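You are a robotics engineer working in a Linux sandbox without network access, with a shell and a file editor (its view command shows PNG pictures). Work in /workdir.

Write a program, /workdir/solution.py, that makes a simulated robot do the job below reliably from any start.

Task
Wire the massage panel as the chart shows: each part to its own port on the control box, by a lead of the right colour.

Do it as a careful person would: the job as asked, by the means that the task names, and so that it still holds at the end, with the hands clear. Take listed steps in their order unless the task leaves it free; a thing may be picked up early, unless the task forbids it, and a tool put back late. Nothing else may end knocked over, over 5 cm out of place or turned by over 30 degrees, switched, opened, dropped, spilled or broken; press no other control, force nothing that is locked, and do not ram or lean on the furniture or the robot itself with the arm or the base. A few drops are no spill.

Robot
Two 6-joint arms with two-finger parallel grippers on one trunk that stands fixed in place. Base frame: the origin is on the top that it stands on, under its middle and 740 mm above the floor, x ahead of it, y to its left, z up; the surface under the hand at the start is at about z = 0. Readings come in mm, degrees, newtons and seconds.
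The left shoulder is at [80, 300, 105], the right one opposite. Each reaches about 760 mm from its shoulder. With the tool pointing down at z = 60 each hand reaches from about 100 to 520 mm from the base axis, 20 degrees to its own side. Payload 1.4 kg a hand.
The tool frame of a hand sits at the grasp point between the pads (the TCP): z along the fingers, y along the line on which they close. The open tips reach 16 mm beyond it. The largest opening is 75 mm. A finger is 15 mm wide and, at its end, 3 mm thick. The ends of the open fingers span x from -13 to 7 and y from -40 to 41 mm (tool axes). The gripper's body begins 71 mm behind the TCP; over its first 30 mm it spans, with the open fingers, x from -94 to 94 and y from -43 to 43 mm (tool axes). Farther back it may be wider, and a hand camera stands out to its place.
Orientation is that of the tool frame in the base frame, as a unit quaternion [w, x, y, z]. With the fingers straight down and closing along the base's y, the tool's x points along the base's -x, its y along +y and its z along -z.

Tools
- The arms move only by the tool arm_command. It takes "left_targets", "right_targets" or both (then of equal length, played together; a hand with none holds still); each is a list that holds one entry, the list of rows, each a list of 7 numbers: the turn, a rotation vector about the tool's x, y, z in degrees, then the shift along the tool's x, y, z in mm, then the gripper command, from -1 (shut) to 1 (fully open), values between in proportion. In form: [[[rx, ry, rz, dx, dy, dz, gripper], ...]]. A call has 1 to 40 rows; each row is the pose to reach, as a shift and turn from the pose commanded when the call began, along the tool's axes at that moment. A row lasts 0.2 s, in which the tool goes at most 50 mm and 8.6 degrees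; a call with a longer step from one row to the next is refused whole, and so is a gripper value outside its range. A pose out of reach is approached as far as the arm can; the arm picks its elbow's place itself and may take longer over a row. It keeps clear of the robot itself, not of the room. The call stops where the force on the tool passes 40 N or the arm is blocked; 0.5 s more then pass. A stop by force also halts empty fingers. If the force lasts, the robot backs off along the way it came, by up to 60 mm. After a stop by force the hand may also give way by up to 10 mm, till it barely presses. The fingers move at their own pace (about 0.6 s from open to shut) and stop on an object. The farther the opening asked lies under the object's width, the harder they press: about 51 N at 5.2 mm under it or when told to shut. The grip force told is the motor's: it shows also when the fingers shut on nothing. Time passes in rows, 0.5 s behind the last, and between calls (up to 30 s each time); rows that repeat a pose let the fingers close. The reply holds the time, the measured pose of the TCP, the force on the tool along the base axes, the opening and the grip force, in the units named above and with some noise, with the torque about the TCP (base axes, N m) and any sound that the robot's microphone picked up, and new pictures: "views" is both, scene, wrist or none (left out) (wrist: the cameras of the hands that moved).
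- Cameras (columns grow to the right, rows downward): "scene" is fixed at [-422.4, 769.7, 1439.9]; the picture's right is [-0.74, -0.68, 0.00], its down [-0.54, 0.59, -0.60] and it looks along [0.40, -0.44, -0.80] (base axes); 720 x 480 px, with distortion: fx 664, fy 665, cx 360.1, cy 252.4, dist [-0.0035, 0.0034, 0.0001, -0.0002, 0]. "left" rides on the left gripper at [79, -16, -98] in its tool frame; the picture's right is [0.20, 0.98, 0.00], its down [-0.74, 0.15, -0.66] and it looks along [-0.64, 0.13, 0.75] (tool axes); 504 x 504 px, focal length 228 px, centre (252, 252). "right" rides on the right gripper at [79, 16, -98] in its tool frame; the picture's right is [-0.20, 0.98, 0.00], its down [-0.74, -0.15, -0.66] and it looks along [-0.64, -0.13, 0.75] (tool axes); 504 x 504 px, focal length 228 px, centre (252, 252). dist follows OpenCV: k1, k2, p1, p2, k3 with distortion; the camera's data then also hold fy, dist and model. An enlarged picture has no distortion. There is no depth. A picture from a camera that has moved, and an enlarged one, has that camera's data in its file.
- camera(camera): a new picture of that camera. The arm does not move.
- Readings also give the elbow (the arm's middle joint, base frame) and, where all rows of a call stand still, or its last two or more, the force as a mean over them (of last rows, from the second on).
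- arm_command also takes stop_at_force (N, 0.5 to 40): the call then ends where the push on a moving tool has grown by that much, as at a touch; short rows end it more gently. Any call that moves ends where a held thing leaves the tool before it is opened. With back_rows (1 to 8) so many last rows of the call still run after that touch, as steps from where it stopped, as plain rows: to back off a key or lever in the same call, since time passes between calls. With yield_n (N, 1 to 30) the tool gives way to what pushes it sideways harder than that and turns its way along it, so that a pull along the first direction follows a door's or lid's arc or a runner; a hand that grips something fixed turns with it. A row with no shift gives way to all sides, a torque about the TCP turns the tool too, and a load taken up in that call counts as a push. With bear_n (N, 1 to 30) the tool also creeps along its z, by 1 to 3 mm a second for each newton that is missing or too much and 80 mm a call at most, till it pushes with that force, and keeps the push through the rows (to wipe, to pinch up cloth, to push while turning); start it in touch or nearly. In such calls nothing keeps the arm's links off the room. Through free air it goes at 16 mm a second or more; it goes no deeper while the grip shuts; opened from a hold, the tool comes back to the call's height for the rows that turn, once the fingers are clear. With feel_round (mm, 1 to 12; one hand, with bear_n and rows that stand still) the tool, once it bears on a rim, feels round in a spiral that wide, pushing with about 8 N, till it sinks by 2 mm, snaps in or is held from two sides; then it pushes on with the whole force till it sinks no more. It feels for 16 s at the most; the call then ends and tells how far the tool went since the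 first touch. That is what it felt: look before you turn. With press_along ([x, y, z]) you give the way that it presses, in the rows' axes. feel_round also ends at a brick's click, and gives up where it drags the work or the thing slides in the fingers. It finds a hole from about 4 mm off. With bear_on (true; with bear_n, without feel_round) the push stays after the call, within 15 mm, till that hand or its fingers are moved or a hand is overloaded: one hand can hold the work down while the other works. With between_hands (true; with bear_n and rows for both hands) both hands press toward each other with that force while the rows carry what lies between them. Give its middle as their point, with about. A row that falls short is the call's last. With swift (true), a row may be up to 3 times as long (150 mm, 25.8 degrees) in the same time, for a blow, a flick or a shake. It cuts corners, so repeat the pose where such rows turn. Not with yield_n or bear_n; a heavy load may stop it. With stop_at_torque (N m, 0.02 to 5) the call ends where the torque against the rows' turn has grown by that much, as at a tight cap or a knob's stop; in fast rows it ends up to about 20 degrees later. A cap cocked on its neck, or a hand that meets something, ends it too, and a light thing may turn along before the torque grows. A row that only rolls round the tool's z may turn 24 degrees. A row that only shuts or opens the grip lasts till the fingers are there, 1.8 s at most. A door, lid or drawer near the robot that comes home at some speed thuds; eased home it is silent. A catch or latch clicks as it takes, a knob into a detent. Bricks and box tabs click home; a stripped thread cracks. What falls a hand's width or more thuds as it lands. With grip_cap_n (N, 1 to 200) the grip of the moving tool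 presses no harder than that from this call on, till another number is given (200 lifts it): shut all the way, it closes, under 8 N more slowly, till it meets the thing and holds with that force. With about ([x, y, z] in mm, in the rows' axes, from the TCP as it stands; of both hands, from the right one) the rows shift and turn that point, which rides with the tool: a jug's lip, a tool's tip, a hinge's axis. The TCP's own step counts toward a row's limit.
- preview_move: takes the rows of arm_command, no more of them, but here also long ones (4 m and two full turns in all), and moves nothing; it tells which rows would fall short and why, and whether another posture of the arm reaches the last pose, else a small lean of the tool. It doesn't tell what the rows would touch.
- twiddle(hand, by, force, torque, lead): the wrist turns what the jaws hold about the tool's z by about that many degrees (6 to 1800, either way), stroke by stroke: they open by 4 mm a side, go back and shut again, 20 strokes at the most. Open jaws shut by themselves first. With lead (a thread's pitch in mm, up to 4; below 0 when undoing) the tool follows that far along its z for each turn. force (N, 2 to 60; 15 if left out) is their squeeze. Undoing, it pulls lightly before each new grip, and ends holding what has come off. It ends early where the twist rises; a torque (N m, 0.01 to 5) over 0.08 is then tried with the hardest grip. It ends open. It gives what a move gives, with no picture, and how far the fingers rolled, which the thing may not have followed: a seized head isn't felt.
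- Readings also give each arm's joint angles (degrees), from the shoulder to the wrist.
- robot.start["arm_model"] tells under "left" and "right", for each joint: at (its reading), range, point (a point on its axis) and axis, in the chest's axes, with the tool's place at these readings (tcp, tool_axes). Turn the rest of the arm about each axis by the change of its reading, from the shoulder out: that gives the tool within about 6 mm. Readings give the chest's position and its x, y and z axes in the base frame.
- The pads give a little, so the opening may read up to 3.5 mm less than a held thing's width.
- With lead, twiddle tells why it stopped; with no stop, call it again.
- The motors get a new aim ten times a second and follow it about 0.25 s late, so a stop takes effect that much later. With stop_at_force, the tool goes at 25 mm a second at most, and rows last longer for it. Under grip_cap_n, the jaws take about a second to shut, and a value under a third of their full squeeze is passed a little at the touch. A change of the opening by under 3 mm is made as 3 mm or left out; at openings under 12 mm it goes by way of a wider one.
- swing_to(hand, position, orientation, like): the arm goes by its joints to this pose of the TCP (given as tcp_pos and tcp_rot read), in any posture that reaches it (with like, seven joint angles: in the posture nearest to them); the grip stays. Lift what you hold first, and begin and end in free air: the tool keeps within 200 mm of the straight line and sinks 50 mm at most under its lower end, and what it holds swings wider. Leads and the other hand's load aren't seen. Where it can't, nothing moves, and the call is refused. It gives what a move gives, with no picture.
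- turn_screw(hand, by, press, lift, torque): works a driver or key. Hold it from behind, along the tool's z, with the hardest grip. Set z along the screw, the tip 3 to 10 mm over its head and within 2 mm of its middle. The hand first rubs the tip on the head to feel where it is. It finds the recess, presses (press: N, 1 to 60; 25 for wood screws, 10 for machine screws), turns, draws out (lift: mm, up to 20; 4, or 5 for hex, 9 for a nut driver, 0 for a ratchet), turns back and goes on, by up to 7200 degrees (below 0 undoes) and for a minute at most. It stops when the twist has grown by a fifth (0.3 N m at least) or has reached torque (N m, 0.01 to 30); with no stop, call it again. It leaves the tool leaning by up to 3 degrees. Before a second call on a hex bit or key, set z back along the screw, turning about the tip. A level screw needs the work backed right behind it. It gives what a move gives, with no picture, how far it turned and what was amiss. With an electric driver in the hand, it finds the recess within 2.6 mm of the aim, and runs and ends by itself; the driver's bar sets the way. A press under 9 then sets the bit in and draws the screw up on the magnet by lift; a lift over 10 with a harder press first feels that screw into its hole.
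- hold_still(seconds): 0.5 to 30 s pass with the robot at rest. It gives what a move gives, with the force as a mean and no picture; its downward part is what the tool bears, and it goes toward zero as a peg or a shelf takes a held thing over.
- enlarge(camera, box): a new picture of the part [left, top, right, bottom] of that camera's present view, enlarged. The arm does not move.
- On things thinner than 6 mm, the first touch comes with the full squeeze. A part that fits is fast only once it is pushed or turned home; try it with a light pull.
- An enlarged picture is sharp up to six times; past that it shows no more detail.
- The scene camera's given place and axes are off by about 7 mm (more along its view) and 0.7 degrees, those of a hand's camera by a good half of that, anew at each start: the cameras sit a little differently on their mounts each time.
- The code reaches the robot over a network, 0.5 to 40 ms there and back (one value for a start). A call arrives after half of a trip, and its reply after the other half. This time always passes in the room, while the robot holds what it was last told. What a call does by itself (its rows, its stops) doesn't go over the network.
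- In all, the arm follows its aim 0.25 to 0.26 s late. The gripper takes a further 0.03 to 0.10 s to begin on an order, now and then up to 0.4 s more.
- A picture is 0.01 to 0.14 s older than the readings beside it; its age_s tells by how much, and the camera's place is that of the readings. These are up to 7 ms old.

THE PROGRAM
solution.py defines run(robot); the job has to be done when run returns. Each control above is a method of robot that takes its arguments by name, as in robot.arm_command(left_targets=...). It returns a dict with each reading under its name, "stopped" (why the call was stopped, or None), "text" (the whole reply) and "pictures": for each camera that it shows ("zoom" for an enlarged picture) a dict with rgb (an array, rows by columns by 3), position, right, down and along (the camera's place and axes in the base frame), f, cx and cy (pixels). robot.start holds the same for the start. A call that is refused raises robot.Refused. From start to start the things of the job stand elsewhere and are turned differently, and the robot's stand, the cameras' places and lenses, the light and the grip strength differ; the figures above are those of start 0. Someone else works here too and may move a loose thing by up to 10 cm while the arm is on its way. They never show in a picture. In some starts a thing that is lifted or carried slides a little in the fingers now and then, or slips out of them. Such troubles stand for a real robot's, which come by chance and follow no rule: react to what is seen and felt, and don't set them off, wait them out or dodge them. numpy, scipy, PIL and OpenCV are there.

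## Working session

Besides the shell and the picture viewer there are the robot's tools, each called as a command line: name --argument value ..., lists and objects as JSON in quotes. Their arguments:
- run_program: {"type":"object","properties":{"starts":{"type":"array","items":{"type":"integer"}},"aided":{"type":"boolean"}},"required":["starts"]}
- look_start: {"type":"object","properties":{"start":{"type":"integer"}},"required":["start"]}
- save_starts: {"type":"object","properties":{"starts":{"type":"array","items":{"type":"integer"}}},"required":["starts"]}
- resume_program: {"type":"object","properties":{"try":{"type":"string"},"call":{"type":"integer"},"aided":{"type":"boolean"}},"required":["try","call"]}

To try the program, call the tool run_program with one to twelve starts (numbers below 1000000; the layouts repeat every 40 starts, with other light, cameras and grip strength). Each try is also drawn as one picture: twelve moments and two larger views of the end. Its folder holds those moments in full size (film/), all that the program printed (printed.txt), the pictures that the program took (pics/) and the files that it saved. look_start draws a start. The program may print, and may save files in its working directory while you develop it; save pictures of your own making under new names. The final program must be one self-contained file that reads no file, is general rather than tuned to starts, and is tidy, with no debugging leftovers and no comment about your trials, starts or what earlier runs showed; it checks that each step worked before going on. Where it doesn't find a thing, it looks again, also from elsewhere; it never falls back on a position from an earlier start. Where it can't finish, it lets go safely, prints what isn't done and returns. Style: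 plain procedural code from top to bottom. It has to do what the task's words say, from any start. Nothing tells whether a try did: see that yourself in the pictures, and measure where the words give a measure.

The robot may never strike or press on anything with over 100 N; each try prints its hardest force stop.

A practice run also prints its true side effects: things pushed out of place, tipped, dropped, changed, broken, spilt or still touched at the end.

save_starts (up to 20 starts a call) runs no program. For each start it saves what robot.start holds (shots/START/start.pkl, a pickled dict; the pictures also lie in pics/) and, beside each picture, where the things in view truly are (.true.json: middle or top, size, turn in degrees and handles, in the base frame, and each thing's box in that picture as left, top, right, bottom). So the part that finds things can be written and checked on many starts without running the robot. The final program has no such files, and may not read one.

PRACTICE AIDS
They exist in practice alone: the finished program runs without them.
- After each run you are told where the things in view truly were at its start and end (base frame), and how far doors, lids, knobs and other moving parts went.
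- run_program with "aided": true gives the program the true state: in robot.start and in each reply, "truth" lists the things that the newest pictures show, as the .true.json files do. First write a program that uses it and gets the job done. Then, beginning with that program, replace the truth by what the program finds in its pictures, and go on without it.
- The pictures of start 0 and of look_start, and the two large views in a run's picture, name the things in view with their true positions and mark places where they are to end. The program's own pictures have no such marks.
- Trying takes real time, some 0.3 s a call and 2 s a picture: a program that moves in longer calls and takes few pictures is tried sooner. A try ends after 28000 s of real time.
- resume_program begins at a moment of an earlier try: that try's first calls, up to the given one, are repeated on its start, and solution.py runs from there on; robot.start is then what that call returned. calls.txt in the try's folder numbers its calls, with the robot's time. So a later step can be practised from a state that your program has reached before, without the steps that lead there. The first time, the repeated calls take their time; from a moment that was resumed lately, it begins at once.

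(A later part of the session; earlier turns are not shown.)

View /workdir/pics/m.png

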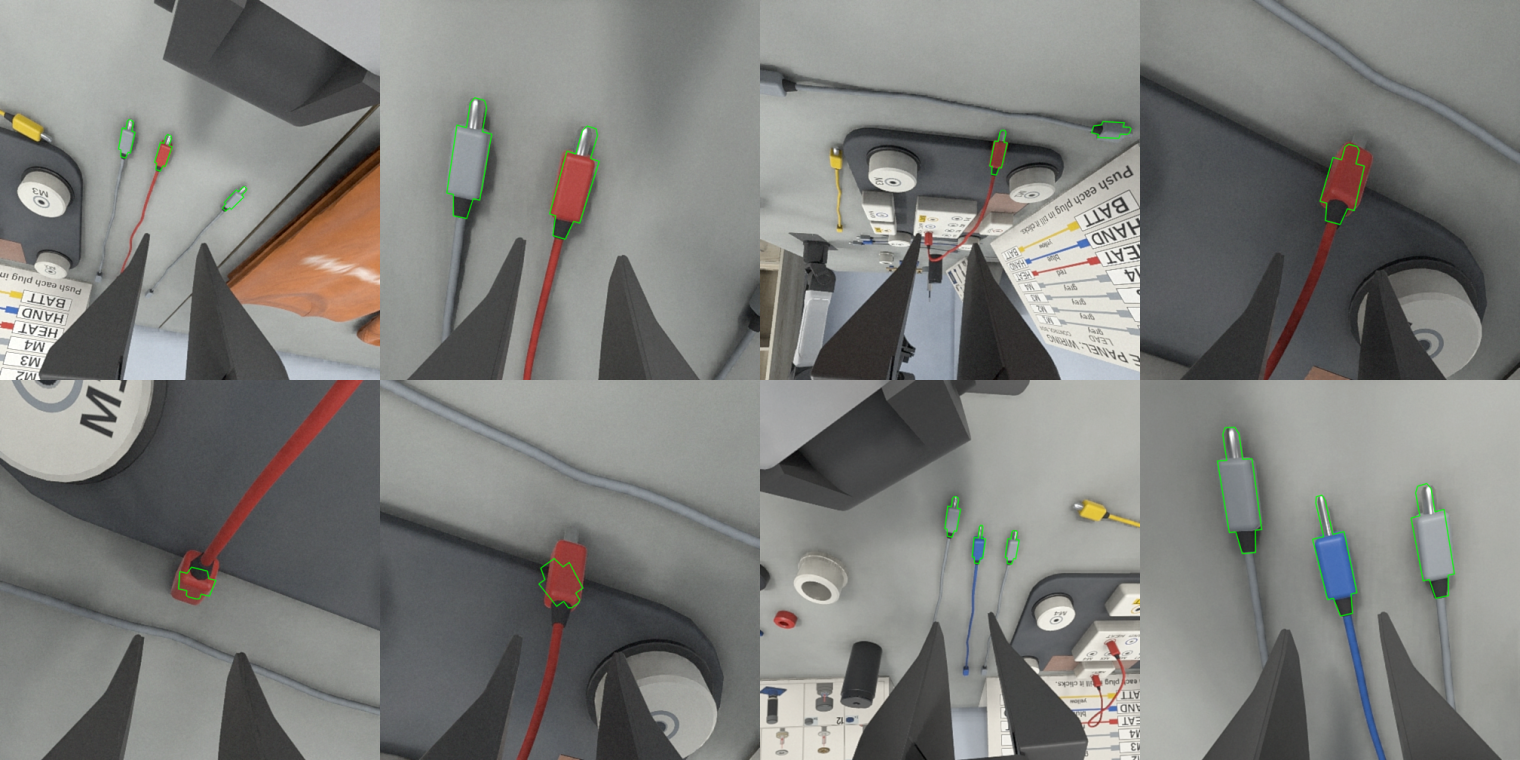

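```bash
cd /workdir; ls src runs | head -80; wc -l src/*.py; cat src/mk; cat src/p1.py
```

```text
runs:
002_start1
004_start0
005_start0
006_start5
007_start0
007_start1
007_start4
007_start8
008_start14
009_start14
010_start14
011_start14
012_start14
013_start14
014_start14
015_start14
016_start14
017_start14
018_start19
018_start2
019_start14
020_start14
021_start14
022_start14

src:
dbg.py
lay.py
mk
off.py
p1.py
p2.py
p3.py
p4.py
t.py
v.py
x1.py
x2.py
   60 src/dbg.py
   34 src/lay.py
   26 src/off.py
  325 src/p1.py
  235 src/p2.py
  249 src/p3.py
  288 src/p4.py
   18 src/t.py
   19 src/v.py
   16 src/x1.py
   26 src/x2.py
 1296 total
#!/bin/bash
# mk [peek 0/1] [run call]
cd /workdir/src; cat p1.py p2.py p3.py p4.py dbg.py > ../solution.py
echo "PEEKING=${1:-0}" >> ../solution.py
if [ -n "$2" ]; then echo "RESUME=('$2',$3)"; else echo "RESUME=None"; fi >> ../solution.py
python3 -m py_compile ../solution.py
"""Wire the massage panel: each part to its own port on the control box.

Lengths are in mm and angles in degrees. Once the panel has been found, places are given in
its frame: the origin on the table under its middle, x away from the robot, z up.
"""
from types import SimpleNamespace

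import cv2
import numpy as np
from scipy.optimize import least_squares
from scipy.spatial.transform import Rotation

# The panel and its chart: lead colour, port on the box, socket on the part.
WIRING = {
    "HEAT": ("red", (-25, -36), (95, 0)),
    "HAND": ("blue", (-25, 0), (-101, 40)),
    "BATT": ("yellow", (-25, 36), (-101, -40)),
    "M2": ("grey", (11, 16), (80, -145)),
    "M1": ("grey", (11, 48), (80, 145)),
    "M3": ("grey", (11, -16), (-80, 145)),
    "M4": ("grey", (11, -48), (-80, -145)),
}
PANEL_TOP, SOCKET_TOP, MOTOR_RADIUS = 10.0, 36.0, 23.0
SOCKETS = np.array([(*xy, SOCKET_TOP) for _, *ends in WIRING.values() for xy in ends])
MOTORS = [np.array([x, y, SOCKET_TOP]) for x in (-80, 80) for y in (-145, 145)]
BLOCKS = [(-130, 130, -183, 183, PANEL_TOP), (-52, 36, -66, 66, SOCKET_TOP),
          (69, 109, -30, 30, SOCKET_TOP), (-127, -87, -70, 70, SOCKET_TOP)]
CHART_FOOT, CHART_HALF_WIDTH = 150.0, 225.0

# The arms: link lengths, joint ranges, and the hand's shape in tool axes.
UPPER_ARM, FOREARM, ELBOW_BEND, WRIST_LINK = 264.0, 252.3, 13.77, 74.0
WRIST_TO_TCP = np.array([44.0, 0.0, 166.4])
JOINT_LOW = np.array([-145, -88, 25, -88, -88, -118])
JOINT_HIGH = np.array([145, 118, 175, 88, 88, 118])
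PAD = np.array([-2.5, 0.0, 10.5])
HAND_SHAPE = np.array([(x, side * y, z) for side in (-1, 1) for x, y, z in (
    (7, 20, -10), (-26, 20, -4), (-45, 25, -25), (-70, 30, -38), (-97, 35, -48), (7, 35, -50),
    (-94, 43, -71), (-30, 43, -71), (30, 43, -71), (86, 28, -97), (99, 28, -113),
    (86, 0, -97), (-97, 0, -60), (-85, 35, -190), (10, 35, -190))])
# Likely size of an arm's errors: joint zeros, place of its base, turn and shift of its camera.
ERROR_SPREAD = np.array([2, .4, .6, 3, 3, 3, 15, 15, 6, .4, .4, .4, 4, 4, 4])
SAFE_HEIGHT = 200.0
UP = np.array([0.0, 0.0, 1.0])


# ---------------------------------------------------------------- geometry

def unit(v):
    return np.asarray(v, float) / np.linalg.norm(v)


def wrap(angle):
    return (angle + 180) % 360 - 180


def heading(azimuth):
    return np.array([np.cos(np.radians(azimuth)), np.sin(np.radians(azimuth)), 0.0])


def azimuth_of(v):
    return np.degrees(np.arctan2(v[1], v[0]))


def span(a, b):
    """Distance between two places as seen from above."""
    return np.hypot(a[0] - b[0], a[1] - b[1])


def turn(axis, angle):
    """Rotation about the x (0), y (1) or z (2) axis."""
    i, j = (axis + 1) % 3, (axis + 2) % 3
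    R = np.eye(3)
    R[i, i] = R[j, j] = np.cos(np.radians(angle))
    R[j, i] = np.sin(np.radians(angle))
    R[i, j] = -R[j, i]
    return R


def from_rotvec(v):
    return cv2.Rodrigues(np.radians(np.asarray(v, float)))[0]


def to_rotvec(R):
    return Rotation.from_matrix(R).as_rotvec(degrees=True)


def pose(R, p):
    T = np.eye(4)
    T[:3, :3], T[:3, 3] = R, p
    return T


def invert(T):
    return pose(T[:3, :3].T, -T[:3, :3].T @ T[:3, 3])


def apply(T, points):
    return np.asarray(points, float) @ T[:3, :3].T + T[:3, 3]


def hand_pose(point, azimuth, tilt, held=PAD):
    """Tool pose that has the tool's point `held` at `point`.

    The fingers point down, the camera stands toward `azimuth`, and `tilt` lowers the camera.
    """
    R = turn(2, azimuth) @ turn(1, tilt) @ turn(0, 180)
    return pose(R, np.asarray(point, float) - R @ held)


def ground(points, border=0.0):
    """Height of the panel and its parts under the points, each part widened by `border`."""
    x, y = points[..., 0], points[..., 1]
    height = np.zeros(np.shape(x))
    for x0, x1, y0, y1, top in BLOCKS:
        inside = (x > x0 - border) & (x < x1 + border) & (y > y0 - border) & (y < y1 + border)
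        height = np.where(inside, top, height)
    for motor in MOTORS:
        inside = np.hypot(x - motor[0], y - motor[1]) < MOTOR_RADIUS + border
        height = np.where(inside, SOCKET_TOP, height)
    return height


def clearance(job, T):
    """Room between the hand, fingertips apart, and the panel, the seated plugs and the chart."""
    points = apply(T, HAND_SHAPE)
    height = ground(points, 6)
    for socket in job.seated:
        height[np.linalg.norm(points[:, :2] - socket[:2], axis=1) < 18] = SOCKET_TOP + 36
    to_chart = np.maximum(CHART_FOOT + .15 * points[:, 2] - points[:, 0],
                          np.abs(points[:, 1]) - CHART_HALF_WIDTH)
    return min((points[:, 2] - height).min(), to_chart.min())


# ---------------------------------------------------------------- kinematics

def forward(q, side):
    swivel = turn(2, q[0])
    last = swivel @ turn(1, q[1] + q[2] + q[3])
    wrist = ([60, 300 * side, 105] + 20 * swivel[:, 0]
             + UPPER_ARM * swivel @ turn(1, q[1])[:, 2]
             + FOREARM * swivel @ turn(1, q[1] + q[2] - ELBOW_BEND)[:, 2]
             + WRIST_LINK * last[:, 2])
    R = last @ turn(0, -q[4]) @ turn(2, q[5])
    return pose(R, wrist + R @ WRIST_TO_TCP)


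def inverse(T, side):
    """Joint angles for a tool pose; out of reach, the elbow comes out beyond its range."""
    wrist = T[:3, 3] - T[:3, :3] @ WRIST_TO_TCP - [60, 300 * side, 105]
    swivel = azimuth_of(wrist)
    R = turn(2, -swivel) @ T[:3, :3]
    pitch = np.degrees(np.arctan2(R[0, 2], R[2, 2])) % 360
    yaw = np.degrees(np.arcsin(np.clip(R[1, 2], -1, 1)))
    roll = azimuth_of((turn(0, yaw) @ turn(1, -pitch) @ R)[:, 0])
    out = np.hypot(*wrist[:2]) - 20 - WRIST_LINK * np.sin(np.radians(pitch))
    up = wrist[2] - WRIST_LINK * np.cos(np.radians(pitch))
    cosine = (out ** 2 + up ** 2 - UPPER_ARM ** 2 - FOREARM ** 2) / (2 * UPPER_ARM * FOREARM)
    bend = np.arccos(np.clip(cosine, -1, 1))
    shoulder = np.degrees(np.arctan2(out, up) - np.arctan2(
        FOREARM * np.sin(bend), UPPER_ARM + FOREARM * np.cos(bend)))
    elbow = np.degrees(bend) + ELBOW_BEND
    return np.array([swivel, shoulder, elbow, pitch - shoulder - elbow, yaw, roll])


def read_joints(reply, name, side):
    a = reply[name + "_joint angles"]
    return np.array([-side * a[0], a[1], a[3], a[4], side * (a[5] - 90), -side * a[6]])


def true_pose(arm, joints, error):
    """Where the tool really is at these joint readings."""
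    T = forward(joints + error[:6], arm.side)
    T[:3, 3] += error[6:9]
    return T


def joints_for(arm, T):
    """The joint readings at which the tool really is at T."""
    return inverse(pose(T[:3, :3], T[:3, 3] - arm.error[6:9]), arm.side) - arm.error[:6]


def reach(arm, T):
    """How many degrees the tightest joint has to spare at T."""
    q = joints_for(arm, T)
    return min((q - JOINT_LOW).min(), (JOINT_HIGH - q).min())


def base_of(arm):
    return np.array([60, 300 * arm.side, 0]) + arm.error[6:9]


def tool_now(arm):
    return true_pose(arm, read_joints(arm.reply, arm.name, arm.side), arm.error)


def eased_pose(arm, point, azimuth, tilt):
    """Like hand_pose, but leaned outward and turned back as far as the wrist needs."""
    outward = unit((point - base_of(arm)) * [1, 1, 0])
    lean = 0.0
    for _ in range(60):
        R = from_rotvec(lean * np.cross(outward, UP)) @ hand_pose(point, azimuth, tilt)[:3, :3]
        T = pose(R, point - R @ PAD)
        q = joints_for(arm, T)
        if q[3] > JOINT_HIGH[3] - 1 or q[2] < JOINT_LOW[2] + 3:
            lean += 1.5
        elif abs(q[5]) > JOINT_HIGH[5] - 1:
            azimuth -= 1.5 * np.sign(wrap(azimuth - azimuth_of(-outward)))
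        else:
            break
    return T


# ---------------------------------------------------------------- moving

def new_arm(robot, name):
    side = 1 if name == "left" else -1
    tool = forward(read_joints(robot.start, name, side), side)
    lens = robot.start["pictures"][name]
    return SimpleNamespace(robot=robot, name=name, side=side, reply=robot.start, aim=tool, grip=1.0,
                           lens=lens, mount=invert(tool) @ camera_pose(lens), error=np.zeros(15), usual=np.zeros(15),
                           views=[], fingertips=[], table=None, calibrated=False)


def reading(arm, what):
    return arm.reply[arm.name + "_" + what]


def forget_aim(arm):
    """Go on from where the tool has got to, instead of from where it was sent."""
    arm.aim = forward(read_joints(arm.reply, arm.name, arm.side), arm.side)


def send_rows(arm, rows, **options):
    rows = [[float(v) for v in row] + [arm.grip] for row in rows]
    arm.reply = arm.robot.arm_command(**{arm.name + "_targets": [rows]}, **options)


def move(arm, *poses, step=30.0, **options):
    """Take the tool through the poses; False if the robot stopped on the way."""
    path = [arm.aim]
    for T in poses:
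        start, goal = path[-1], forward(joints_for(arm, T), arm.side)
        change = invert(start) @ goal
        spin, shift = to_rotvec(change[:3, :3]), change[:3, 3]
        count = int(max(np.linalg.norm(shift) / step, np.linalg.norm(spin) / 8)) + 1
        path += [start @ pose(from_rotvec(spin * k / count), shift * k / count)
                 for k in range(1, count + 1)]
    for first in range(1, len(path), 20):
        changes = [invert(arm.aim) @ T for T in path[first:first + 20]]
        send_rows(arm, [[*to_rotvec(D[:3, :3]), *D[:3, 3]] for D in changes], **options)
        arm.aim = arm.aim @ changes[-1]
        if arm.reply["stopped"]:
            forget_aim(arm)
            return False
    return True


def settle(arm, T, tolerance=.6):
    """Bring the tool to T in free air, making up for the give of the joints."""
    for _ in range(3):
        forget_aim(arm)
        if not move(arm, T, step=15):
            return False
        if np.linalg.norm(tool_now(arm)[:3, 3] - T[:3, 3]) < tolerance:
            break
    return True


def set_gap(arm, gap):
    arm.grip = 2 * gap / 75 - 1
    send_rows(arm, [[0] * 6] * 2, grip_cap_n=200)


def squeeze(arm, force=200):
    arm.grip = -1.0
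    send_rows(arm, [[0] * 6] * 3, grip_cap_n=force)


def stance(arm):
    """Where the pads are now, with the hand's azimuth and tilt."""
    T = tool_now(arm)
    azimuth = azimuth_of(np.cross(UP, T[:3, 1]))
    return apply(T, PAD), azimuth, -np.degrees(np.arcsin(T[2, 0]))


def glide(arm, *stances, step=35.0, **options):
    """Move through (point, azimuth, tilt) stances, turning the way that the wrist allows."""
    def coordinates(point, azimuth, tilt):
        return np.array([*point, wrap(azimuth - azimuth_of(base_of(arm) - point)), tilt])

    forget_aim(arm)
    here, poses = coordinates(*stance(arm)), []
    for goal in (coordinates(*s) for s in stances):
        count = int(max(np.linalg.norm((goal - here)[:3]) / (.9 * step),
                        np.abs(goal - here)[3:].max() / 6)) + 1
        for c in np.linspace(here, goal, count + 1)[1:]:
            poses.append(eased_pose(arm, c[:3], c[3] + azimuth_of(base_of(arm) - c[:3]), c[4]))
        here = goal
    return move(arm, *poses, step=step, **options)


def at_height(point, z):
    return np.array([point[0], point[1], z])


def travel(arm, point, azimuth, tilt, height=SAFE_HEIGHT):
    """Go up, across and down to a stance."""
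    here, old_azimuth, old_tilt = stance(arm)
    return glide(arm, (at_height(here, max(here[2], height)), old_azimuth, old_tilt),
                 (at_height(point, max(point[2], height)), azimuth, tilt), (point, azimuth, tilt))


def park(arm):
    point = base_of(arm) + 270 * heading(30 * arm.side) + 230 * UP
    if np.linalg.norm(stance(arm)[0] - point) > 30:
        travel(arm, point, 180 + 30 * arm.side, 15)


def take_turn(job, arm):
    """Get the other arm out of the way."""
    if job.busy is not arm:
        park(job.busy)
        job.busy = arm
```

```bash
cd /workdir; cat src/p2.py
```

```text
# ---------------------------------------------------------------- pictures

def camera_pose(data):
    u, _, v = np.linalg.svd(np.stack([data["right"], data["down"], data["along"]], axis=1))
    return pose(u @ v, data["position"])


def true_mount(arm, error):
    return pose(from_rotvec(error[9:12]) @ arm.mount[:3, :3], arm.mount[:3, 3] + error[12:15])


def take_picture(arm, around=None, zoom=1.0):
    """A picture of the hand's camera, enlarged around a point if one is given."""
    if around is None:
        data = arm.robot.camera(camera=arm.name)["pictures"][arm.name]
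    else:
        size = arm.lens["rgb"].shape[0]
        x, y, z = apply(invert(tool_now(arm) @ true_mount(arm, arm.error)), around)
        middle = np.array([arm.lens["cx"], arm.lens["cy"]]) + arm.lens["f"] * np.array([x, y]) / z
        width = int(size / zoom)
        left, top = (int(v) for v in np.clip(middle - width / 2, 0, size - width))
        box = [left, top, left + width, top + width]
        data = arm.robot.enlarge(camera=arm.name, box=box)["pictures"]["zoom"]
    joints = inverse(camera_pose(data) @ invert(arm.mount), arm.side)
    tool = true_pose(arm, joints, arm.error)
    return SimpleNamespace(rgb=np.asarray(data["rgb"], np.float32), f=data["f"], joints=joints,
                           centre=np.array([data["cx"], data["cy"]]) - .5, tool=tool,
                           camera=tool @ true_mount(arm, arm.error))


def project(picture, points, camera=None):
    p = apply(invert(picture.camera if camera is None else camera), points)
    return picture.centre + picture.f * p[..., :2] / np.maximum(p[..., 2:], 1e-3)


def on_level(picture, pixels, z):
    """The places at height z that the pixels show."""
    xy = (np.asarray(pixels, float) - picture.centre) / picture.f
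    rays = np.concatenate([xy, np.ones_like(xy[..., :1])], axis=-1) @ picture.camera[:3, :3].T
    eye = picture.camera[:3, 3]
    return eye + rays * (z - eye[2]) / np.minimum(rays[..., 2:], -1e-3)


def top_view(picture, corner, size, grain):
    """The picture as seen from above on the level of `corner`; rows run along x."""
    x, y = np.mgrid[0:size[0]:grain, 0:size[1]:grain]
    pixels = project(picture, np.stack([x, y, 0 * x], axis=-1) + corner).astype(np.float32)
    return cv2.remap(picture.rgb, pixels.clip(-9, 9999), None, cv2.INTER_CUBIC)


def features(picture, blur):
    """Per pixel, the log of the brightness, of red over blue, and of green over the other two."""
    smooth = cv2.GaussianBlur(picture.rgb, (0, 0), blur)
    red, green, blue = np.log(smooth + 8).transpose(2, 0, 1)
    return np.dstack([np.log(smooth.max(axis=2) + 8), red - blue, green - (red + blue) / 2])


def viewing_point(arm, target, distance, azimuth, tilt, past=(40, 0, 25)):
    """Where the pads must be for the camera to see the target beyond the tool's point `past`."""
    eye = arm.mount[:3, 3]
    return apply(hand_pose(target, azimuth, tilt, eye + distance * unit(past - eye)), PAD)


# ---------------------------------------------------------------- panel and calibration

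def find_holes(picture, middle, size, radius=10.5):
    """Places of the empty sockets around `middle`: dark holes in a ring on white.

    Only what lies within `radius` of a hole counts, so a small one copes with covered rings.
    """
    grain = .5
    corner = at_height(np.asarray(middle[:2]) - np.asarray(size) / 2, SOCKET_TOP)
    view = top_view(picture, corner, size, grain)
    half = int(radius / grain)
    offsets = np.mgrid[-half:half + 1, -half:half + 1]
    out = np.hypot(*offsets) * grain
    pattern = (1 - (out < 2.6) - .5 * (abs(out - 7.5) < 1)).astype(np.float32)
    match = cv2.matchTemplate(view.min(axis=2), cv2.GaussianBlur(pattern, (0, 0), 1.5),
                              cv2.TM_CCOEFF_NORMED)
    bright, holes = view.max(axis=2), []
    for peak in np.argwhere((match == cv2.dilate(match, np.ones((15, 15)))) & (match > .6)):
        centre = peak + float(half)
        for _ in range(4):
            patch = cv2.getRectSubPix(bright, out.shape, (centre[1], centre[0]))
            white = np.median(patch[abs(out - 5.1) < .6])
            weight = np.clip(.8 * white - patch, 0, None) * (out < 4.6)
            centre += (offsets * weight).sum(axis=(1, 2)) / (weight.sum() + 1e-6)
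        if patch[half, half] < .75 * white and np.percentile(patch[abs(out - 4.8) < .4], 8) > .7 * white:
            holes.append(corner + [*(centre * grain), 0])
    return np.array(holes).reshape(-1, 3)


def socket_in_view(picture, socket):
    """Where the picture shows a socket: by its own hole, or by those around it if it is hidden."""
    holes = find_holes(picture, socket, (120, 120), 5)
    shifts = holes[:, None] - SOCKETS
    found, which = np.nonzero(np.linalg.norm(shifts, axis=2) < 7)
    note('  holes',[(SOCKETS[w]-socket)[:2] for w in which],shifts[found,which][:,:2])
    weights = 1 / (np.linalg.norm(SOCKETS[which] - socket, axis=1) + 10) ** 2
    return socket + weights @ shifts[found, which] / (weights.sum() + 1e-6)


def camera_from_sockets(picture, holes):
    """The camera's pose in the panel's frame and the number of sockets that agree on it."""
    if len(holes) < 5:
        return None, 0
    seen, known = holes[:, 0] + 1j * holes[:, 1], SOCKETS[:, 0] + 1j * SOCKETS[:, 1]
    a, b, c, d = np.indices((len(seen), len(seen), len(known), len(known))).reshape(4, -1)
    with np.errstate(all="ignore"):
        scale = (seen[a] - seen[b]) / (known[c] - known[d])
    fits = (a < b) & (abs(scale - 1) < .25) & (abs(known[c] - known[d]) > 50)
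    placed = seen[a[fits], None] + scale[fits, None] * (known - known[c[fits], None])
    misses = abs(placed[:, :, None] - seen)
    pixels, best = project(picture, holes), (None, 0)
    for guess in np.argsort(-np.exp(-(misses.min(axis=2) / 5) ** 2).sum(axis=1))[:4]:
        used, partner = misses[guess].min(axis=1) < 6, misses[guess].argmin(axis=1)
        start = picture.camera[:3, 3] + (SOCKETS - holes[partner])[used].mean(axis=0)
        x = np.zeros(6)

        def camera(x):
            return pose(from_rotvec(x[:3]) @ picture.camera[:3, :3], start + x[3:])

        def residual(x):
            off = project(picture, SOCKETS[used], camera(x)) - pixels[partner[used]]
            return np.r_[off.ravel() / .2, x[:3] / 3, x[3:] / 15]

        for limit in (6, 3, 1):
            if used.sum() >= 4:
                x = least_squares(residual, x, loss="soft_l1").x
                off = np.linalg.norm(project(picture, SOCKETS, camera(x))[:, None] - pixels, axis=2)
                used, partner = off.min(axis=1) < limit, off.argmin(axis=1)
        if used.sum() > best[1]:
            best = camera(x), used.sum()
    return best


def fit_errors(arm):
    """Fit the arm's errors to all its views of the panel and of its own fingertips."""
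    def residual(error):
        parts, mount = [(error - arm.usual) / ERROR_SPREAD], true_mount(arm, error)
        for joints, camera in arm.views:
            off = invert(camera) @ true_pose(arm, joints, error) @ mount
            parts += [(apply(off, 170 * UP) - 170 * UP) / .6, to_rotvec(off[:3, :3]) / .25]
        for point, ray in arm.fingertips:
            p = apply(invert(mount), point)
            parts.append((p[:2] - ray * p[2]) / .15)
        return np.concatenate(parts)

    arm.error = least_squares(residual, arm.error, loss="soft_l1", x_scale=ERROR_SPREAD).x


def learn_from_panel(arm):
    picture = take_picture(arm)
    camera, count = camera_from_sockets(picture, find_holes(picture, (0, 0), (320, 420)))
    if count >= 7:
        arm.views.append((picture.joints, camera))
        fit_errors(arm)


def learn_from_fingertips(arm):
    """Find the fingertips in the picture, each opening serving as the other's background."""
    shots, found, offsets = [], [], []
    for gap in (50, 20):
        set_gap(arm, gap)
        picture = take_picture(arm, apply(tool_now(arm), PAD), 3)
        shots.append((reading(arm, "finger_gap"), picture,
                      cv2.GaussianBlur(picture.rgb.max(axis=2), (0, 0), 1)))
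    for (gap, picture, image), (_, _, behind) in zip(shots, shots[::-1]):
        for side in (-1, 1):
            tip = np.array([4.3, side * (gap / 2 + 1.6), 16])
            expected, below = project(picture, apply(picture.tool, [tip, tip - 10 * UP]))
            near = np.hypot(*(np.indices(image.shape)[::-1] - expected[:, None, None])) < 50
            changed = near & (image < .8 * behind)
            if changed.sum() < 150:
                return False
            finger = changed & (image < .5 * (behind + np.median(image[changed])))
            finger = cv2.morphologyEx(finger.astype(np.uint8), cv2.MORPH_OPEN, np.ones((3, 3)))
            _, labels, stats, _ = cv2.connectedComponentsWithStats(finger)
            if len(stats) < 2:
                return False
            pixels = np.argwhere(labels == 1 + stats[1:, 4].argmax())[:, ::-1]
            along = unit(expected - below)
            depth = pixels @ along
            end = pixels[depth > depth.max() - 4].mean(axis=0)
            end += along * (depth.max() - end @ along)
            found.append((tip, (end - picture.centre) / picture.f))
            offsets.append(end - expected)
    if np.ptp(offsets, axis=0).max() > 14:
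        return False
    arm.fingertips = found
    arm.table = np.median(features(picture, 2)[:len(image) // 2], axis=(0, 1))
    fit_errors(arm)
    return True


def find_panel(job):
    """Look over the table for the pattern of sockets, and make the panel's frame the world's."""
    for arm, x, y in ((arm, x, y) for x in (390, 300) for y in (80, 380) for arm in job.arms):
        take_turn(job, arm)
        target = np.array([x, y * arm.side, SOCKET_TOP])
        azimuth = azimuth_of(base_of(arm) - target)
        travel(arm, viewing_point(arm, target, 270, azimuth, 15), azimuth, 15)
        picture = take_picture(arm)
        camera, count = camera_from_sockets(picture, find_holes(picture, target, (500, 600)))
        if count >= 8:
            shift = -apply(picture.camera @ invert(camera), SOCKET_TOP * UP)[:2]
            for each in job.arms:
                each.usual[6:8] = each.error[6:8] = shift
            arm.views.append((picture.joints, camera))
            fit_errors(arm)
            return True
    return False


def calibrate(job, arm):
    """Learn an arm's errors by looking at the panel from several sides."""
    base = base_of(arm)
    if span(base, (0, 0)) > 600:
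        return
    take_turn(job, arm)
    target = 30 * unit(base) + SOCKET_TOP * UP
    for swing, tilt, distance in ((0, 10, 240), (-55, 30, 230), (-100, 10, 210), (-50, -5, 190),
                                  (10, 30, 220), (55, 0, 200), (100, 20, 220)):
        azimuth = azimuth_of(base) + swing
        travel(arm, viewing_point(arm, target, distance, azimuth, tilt), azimuth, tilt, 130)
        learn_from_panel(arm)
    for x, y in ((-150, 290), (-60, 290), (-210, 60), (-210, 200), (0, 330)):
        table = np.array([x, y * np.sign(base[1]), 0])
        azimuth = azimuth_of(base - table)
        travel(arm, viewing_point(arm, table, 260, azimuth, -10, PAD), azimuth, -10, 130)
        if learn_from_fingertips(arm):
            arm.calibrated = len(arm.views) >= 3
            return
```

```bash
cd /workdir; cat src/p3.py
```

```text
# ---------------------------------------------------------------- seeing plugs

# A plug's place is the middle of its body (24 mm long, 12 mm square); its axis points to the pin.
BODY_HALF, RELIEF_END = 12.0, -20.0
PINS = {"grey": (10, 2.75), "red": (10, 2.75), "yellow": (10, 2.75), "blue": (14, 1.75)}
# Body colours against the table's, as log ratios: red to blue, green to the other two.
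TINTS = {"grey": (-.1, -.02), "red": (1.05, -.48), "yellow": (1.3, .48), "blue": (-1, -.08)}
GOOD_FIT = .55


def nose(colour):
    """From the middle of a plug's body to the end of its pin."""
    return BODY_HALF + PINS[colour][0]


def plug_axis(azimuth, pitch):
    a, p = np.radians(azimuth), np.radians(pitch)
    return np.stack([np.cos(p) * np.cos(a), np.cos(p) * np.sin(a), -np.sin(p)], axis=-1)


def plug_outline(colour):
    """Points on a plug's outline. Each row: along the axis, across it, in depth, outward along
    the picture of the axis, whether it is on the body's side, the outward normal, a weight."""
    tip, pin = nose(colour), PINS[colour][1]
    rows = [(tip, u * pin, .6 * pin, 0, 0, 0, 1, 1.5) for u in (-.3, 0, .3)]
    rows += [(-10, u, -4, -2, 0, 0, -1, 1) for u in (-4, -2, 0, 2, 4)]
    rows += [(RELIEF_END, u, -2.3, 0, 0, 0, -1, 1) for u in (-1, 0, 1)]
    for side in (-1, 1):
        rows += [(s, 0, 0, 0, side, side, 0, 1) for s in np.linspace(-9, 9, 7)]
        rows += [(s, side * pin, 0, 0, 0, side, 0, 1) for s in np.linspace(15.5, tip - 2.5, 4)]
        rows += [(s, side * (5.25 + s / 7.3), 0, 0, 0, side, 0, .7) for s in (-15.5, -17, -18.5)]
        rows += [(s, side * 1.75, 0, 0, 0, side, 0, .5) for s in (-22, -25)]
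        rows += [(10, side * u, 4, 2, 0, 0, 1, 1) for u in (3.6, 4.3)]
    return np.array(rows, float).T


def sample(picture, image, points):
    pixels = project(picture, points).astype(np.float32).clip(-9, 9999)
    return cv2.remap(image, pixels, None, cv2.INTER_LINEAR, borderMode=cv2.BORDER_REPLICATE)


def plug_scores(picture, image, colour, centres, axes, slack):
    """How well each guess at a plug fits the picture: edges along its outline, and its colours."""
    def normed(v):
        return v / (np.linalg.norm(v, axis=-1, keepdims=True) + 1e-9)

    def dot(a, b):
        return (a * b).sum(axis=-1, keepdims=True)

    def look(points):
        return sample(picture, image, points)

    def place(*terms):
        return sum(np.atleast_2d(amount)[..., None] * way[:, None] for amount, way in terms)

    sight = normed(centres - picture.camera[:3, 3])
    across = normed(np.cross(axes, sight))
    along = np.cross(sight, across)
    deep = np.cross(across, axes)
    deep *= np.where(dot(deep, along) < 0, -1, 1)
    square = np.abs(dot(normed(np.cross(UP, axes)), across)).clip(0, 1)
    half_width = 2 + 4 * (square + np.sqrt(1 - square ** 2))
    s, u, t, k, on_side, out_u, out_k, weight = plug_outline(colour)
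    from_behind = (dot(sight, axes) > 0) & (out_k < 0) & (abs(u) < 3)
    t = np.where(from_behind, np.where(s == RELIEF_END, 1.75, 3.4), t)
    edge = centres[:, None] + place((s, axes), (u + on_side * half_width, across), (t, deep), (k, along))

    def contrast(step):
        return np.linalg.norm((look(edge + step) - look(edge - step)) * [1, 2.5, 2.5], axis=-1)

    sharp = (contrast(slack * place((out_u, across), (out_k, along)))
             - .6 * contrast(slack * place((out_k, across), (out_u, along)))).clip(0)
    sharp /= sharp + .2
    groups = (on_side < 0, on_side > 0, s > 14, (s < 0) & (on_side == 0))
    weakest = np.min([sharp[:, group].mean(axis=1) for group in groups], axis=0)

    body = look(centres[:, None] + place((np.repeat([-8, -4, 0, 4, 8], 2), axes), ([-2.5, 2.5] * 5, across)))
    relief = look(centres[:, None] + place(([-16.5, -18], axes), ([-1, -1], deep)))
    tint = np.array(TINTS[colour])
    off_colour = np.linalg.norm(body[..., 1:] - tint, axis=-1) / (.07 + .45 * np.linalg.norm(tint))
    pin = look(centres[:, None] + place(([16, 17.5, 19], axes)))
    over_relief = [np.clip(part[..., 0].mean(axis=1) - relief[..., 0].mean(axis=1), -.6, .7)
                   for part in (body, pin)]
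    return (.7 * sharp @ weight / weight.sum() + .4 * weakest + .15 * sum(over_relief)
            - .25 * np.minimum(off_colour ** 2, 2).mean(axis=1) - .4 * body[..., 0].std(axis=1))


def climb(score, start, spread, rounds=12, tries=250):
    """The best parameters near `start`, by sampling ever closer around the best ones."""
    noise = np.random.default_rng(0).standard_normal((rounds, tries, len(start)))
    middle, shape = np.array(start, float), np.diag(np.array(spread, float))
    for draws in noise:
        guesses = middle + draws @ shape.T
        best = guesses[np.argsort(-score(guesses))[:tries // 8]]
        away = best - middle
        shape = np.linalg.cholesky(.8 * away.T @ away / len(best) + .2 * shape @ shape.T)
        middle = best.mean(axis=0)
    return middle, score(middle[None])[0]


def resting_height(centres, azimuth, pitch):
    """Height of the body's middle when a plug rests there with its pin pitched down."""
    p = np.radians(pitch)
    tips = centres + 20 * plug_axis(azimuth, pitch)
    return np.maximum(ground(centres) + 6 * np.cos(p) + 9 * np.abs(np.sin(p)),
                      ground(tips) + 21 * np.sin(p) + 2.5 * np.cos(p))


def fit_lying_plug(picture, image, colour, centre, azimuth, pitch):
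    eye = picture.camera[:3, 3]
    sight = (centre - eye) / (eye - centre)[2]

    def centres(x):
        return centre + x[:, :3] * [1, 1, 0] - x[:, 2:3] * sight

    def score(x):
        afloat = centres(x)[:, 2] - resting_height(centres(x), x[:, 3], x[:, 4])
        fit = plug_scores(picture, image, colour, centres(x), plug_axis(x[:, 3], x[:, 4]), .9)
        return (fit - .015 * np.log1p((afloat / 2) ** 2) - .0005 * np.minimum(afloat, 0) ** 2
                - .012 * ((x[:, 4] - pitch) / 12) ** 2)

    x, fit = climb(score, [0, 0, 0, azimuth, pitch], [1.2, 1.2, 2.4, 5, 5])
    return SimpleNamespace(colour=colour, centre=centres(x[None])[0], azimuth=x[3] % 360,
                           pitch=x[4], fit=fit, eye=eye)


def triangulate(old, new):
    """Correct a plug's height and pitch with an earlier sight of it from another side."""
    rays = [unit(plug.centre - plug.eye) for plug in (old, new)]
    axes = [plug_axis(plug.azimuth, plug.pitch) for plug in (old, new)]
    across = [unit(np.cross(ray, axis)) for ray, axis in zip(rays, axes)]
    if abs(np.cross(*rays) @ (old.centre - new.centre)) > 5 * np.linalg.norm(np.cross(*rays)):
        return new

    def placed(x):
        return new.centre + x[0] * rays[1], x[1], x[2]

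    def residual(x):
        centre, azimuth, pitch = placed(x)
        axis = plug_axis(azimuth, pitch)
        afloat = centre[2] - resting_height(centre, azimuth, pitch)
        return [*np.cross(rays[0], centre - old.centre) / 1.2, axis @ across[0] / .04,
                axis @ across[1] / .03, (pitch - new.pitch) / 20, x[0] / 15, np.tanh(afloat / 4) * 2.5]

    centre, azimuth, pitch = placed(least_squares(residual, [0, new.azimuth, new.pitch]).x)
    return SimpleNamespace(**{**vars(new), "centre": centre, "azimuth": azimuth % 360, "pitch": pitch})


def behind_hand(arm, picture, points):
    """Which of the points are hidden by the fingers or lie outside the picture."""
    hidden = np.zeros(picture.rgb.shape[:2], np.uint8)
    half = reading(arm, "finger_gap") / 2
    for side in (-1, 1):
        finger = [(x, side * (half + y), z) for x, y, z in (
            (7, 0, 16), (7, 3, 16), (-8, 0, 16), (-8, 3, 16), (7, 30, -45), (7, 0, -70),
            (7, 30, -70), (-97, 0, -48), (-97, 30, -48))]
        corners = project(picture, apply(picture.tool, finger)).astype(np.int32)
        cv2.fillConvexPoly(hidden, cv2.convexHull(corners), 1)
    pixels = project(picture, points).astype(np.float32).clip(-9, 9999).reshape(-1, 1, 2)
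    return cv2.remap(hidden, pixels, None, cv2.INTER_NEAREST, borderValue=1).ravel() > 0


def find_plugs(arm, picture, colour, middle, radius, pitches):
    """The plugs of a colour that lie around `middle`, found from their black strain reliefs."""
    corner = at_height(np.asarray(middle[:2]) - radius, 15.0)
    view = np.log(top_view(picture, corner, (2 * radius, 2 * radius), 1).max(axis=2).clip(0) + 8)
    disc = cv2.getStructuringElement(cv2.MORPH_ELLIPSE, (13, 13))
    view = cv2.GaussianBlur(view, (0, 0), 1.3)
    spots = cv2.morphologyEx(view, cv2.MORPH_CLOSE, disc) - view
    peaks = np.argwhere((spots == cv2.dilate(spots, np.ones((7, 7)))) & (spots > .2))
    places = corner + np.pad(peaks[np.argsort(-spots[tuple(peaks.T)])], ((0, 0), (0, 1)))
    places = places[(places[:, 0] < CHART_FOOT) | (abs(places[:, 1]) > CHART_HALF_WIDTH + 60)]
    if not len(places):
        return []
    places = places[~behind_hand(arm, picture, places)][:80]

    per_mm = picture.f / np.linalg.norm(picture.camera[:3, 3] - middle)
    coarse, fine = (features(picture, max(mm * per_mm, .5)) - arm.table for mm in (1.2, .6))
    azimuths, pitch, length = (a.ravel() for a in np.meshgrid(np.arange(0, 360, 7.5), pitches, [15.5, 18]))
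    axes, guesses = plug_axis(azimuths, pitch), []
    for place in places:
        pixel = project(picture, place)
        floor = ground(on_level(picture, pixel, ground(place) + 8))
        centres = on_level(picture, pixel, floor + 6 + .55 * pitch[:, None]) + length[:, None] * axes
        scores = plug_scores(picture, coarse, colour, centres, axes, 1.6)
        best = scores.argmax()
        guesses.append((scores[best], centres[best], azimuths[best], pitch[best]))
    guesses = [guess for guess in sorted(guesses, key=lambda guess: -guess[0])[:8] if guess[0] > .25]
    plugs = sorted((fit_lying_plug(picture, fine, colour, *guess[1:]) for guess in guesses),
                   key=lambda plug: -plug.fit)
    return [plug for i, plug in enumerate(plugs)
            if plug.fit > GOOD_FIT and not behind_hand(arm, picture, plug.centre)[0]
            and all(span(plug.centre, better.centre) > 14 for better in plugs[:i])]


def held_axis(angle):
    """A held plug's axis in tool axes; `angle` runs from the fingers toward the camera."""
    a = np.radians(angle)
    return np.stack([np.sin(a), 0 * a, np.cos(a)], axis=-1)


def fit_held_plug(arm, picture, colour, angle, doubt, tip_in_view=True):
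    """How far the held plug's middle is ahead of the pads', and its angle, from its cross edges."""
    eye = true_mount(arm, arm.error)[:3, 3]
    image = features(picture, .3 * picture.f / np.linalg.norm(PAD - eye)) - arm.table
    angles = angle + doubt * np.linspace(-3, 3, 61)
    ahead, angles = (a.ravel() for a in np.meshgrid(np.arange(-8, 18, .2), angles))
    axes, near = held_axis(angles), held_axis(angles + 90)
    centres = PAD + ahead[:, None] * axes - .5 * near
    away = (((centres - eye) * axes).sum(axis=1) > 0)[:, None]
    onward = np.cross([0, 1, 0], unit(PAD - eye))

    def look(along, toward_eye, across, shift=0.0):
        points = centres + along * axes + toward_eye * near + shift * onward
        return sample(picture, image, apply(picture.tool, points[:, None] + np.outer(across, [0, 1, 0])))

    def step(along, toward_eye, across, shift=0.0):
        return look(along, toward_eye, across, shift + .5) - look(along, toward_eye, across, shift - .5)

    def edge(change):
        size = np.linalg.norm(change * [1, 2.5, 2.5], axis=-1)
        return (size / (size + .25)).mean(axis=1)

    def rise(change):
        return (change[..., 0] / (abs(change[..., 0]) + .25)).mean(axis=1)

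    radius, facing = PINS[colour][1], np.where(away, 1, -1)
    body = np.concatenate([look(s, 6, [-2, 2]) for s in (-9, -5, 0, 5, 9)], axis=1)
    relief = np.concatenate([look(s, 3, [0]) for s in (-15.5, -17, -18.5)], axis=1)
    tint = np.array(TINTS[colour])
    off_colour = np.linalg.norm(body[..., 1:] - tint, axis=-1) / (.12 + .6 * np.linalg.norm(tint))
    tip = step(nose(colour) - .3, .5 * radius * facing, np.array([-.35, 0, .35]) * radius)
    fit = (.7 * edge(tip) * tip_in_view
           + .5 * edge(step(10, 4 * facing, [-3.7, 3.7], 2))
           + .5 * edge(np.where(away[..., None], step(10, 4, [-2, 0, 2], 2), step(12, radius, [-1, 0, 1])))
           - .5 * edge(look(10, 4, [-2, 0, 2], 1) - look(7, 4, [-2, 0, 2], 1))
           + rise(np.where(away[..., None], step(-12, 3.6, [-1, 0, 1]), step(-10, 4, [-1, 0, 1], -2)))
           - .6 * rise(step(RELIEF_END + .3, np.where(away, 1.75, 2.5), [-.6, 0, .6]))
           + .5 * np.clip(np.median(body[..., 0], axis=1) - relief[..., 0].max(axis=1), -1, .7)
           - .5 * np.minimum(off_colour ** 2, 2).mean(axis=1))
    best = np.argmax(fit - .04 * ((angles - angle) / doubt) ** 2)
    return SimpleNamespace(colour=colour, centre=centres[best], angle=angles[best], ahead=ahead[best],
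                           tip=centres[best] + nose(colour) * axes[best], fit=fit[best], picture=picture)


def see_held_plug(arm, colour, angle, doubt, tip_in_view=True):
    """Measure how the plug sits in the fingers, given a likely angle and the doubt about it."""
    picture = take_picture(arm, apply(tool_now(arm), PAD + 5 * held_axis(angle)), 3.6)
    return fit_held_plug(arm, picture, colour, angle, doubt, tip_in_view)
```

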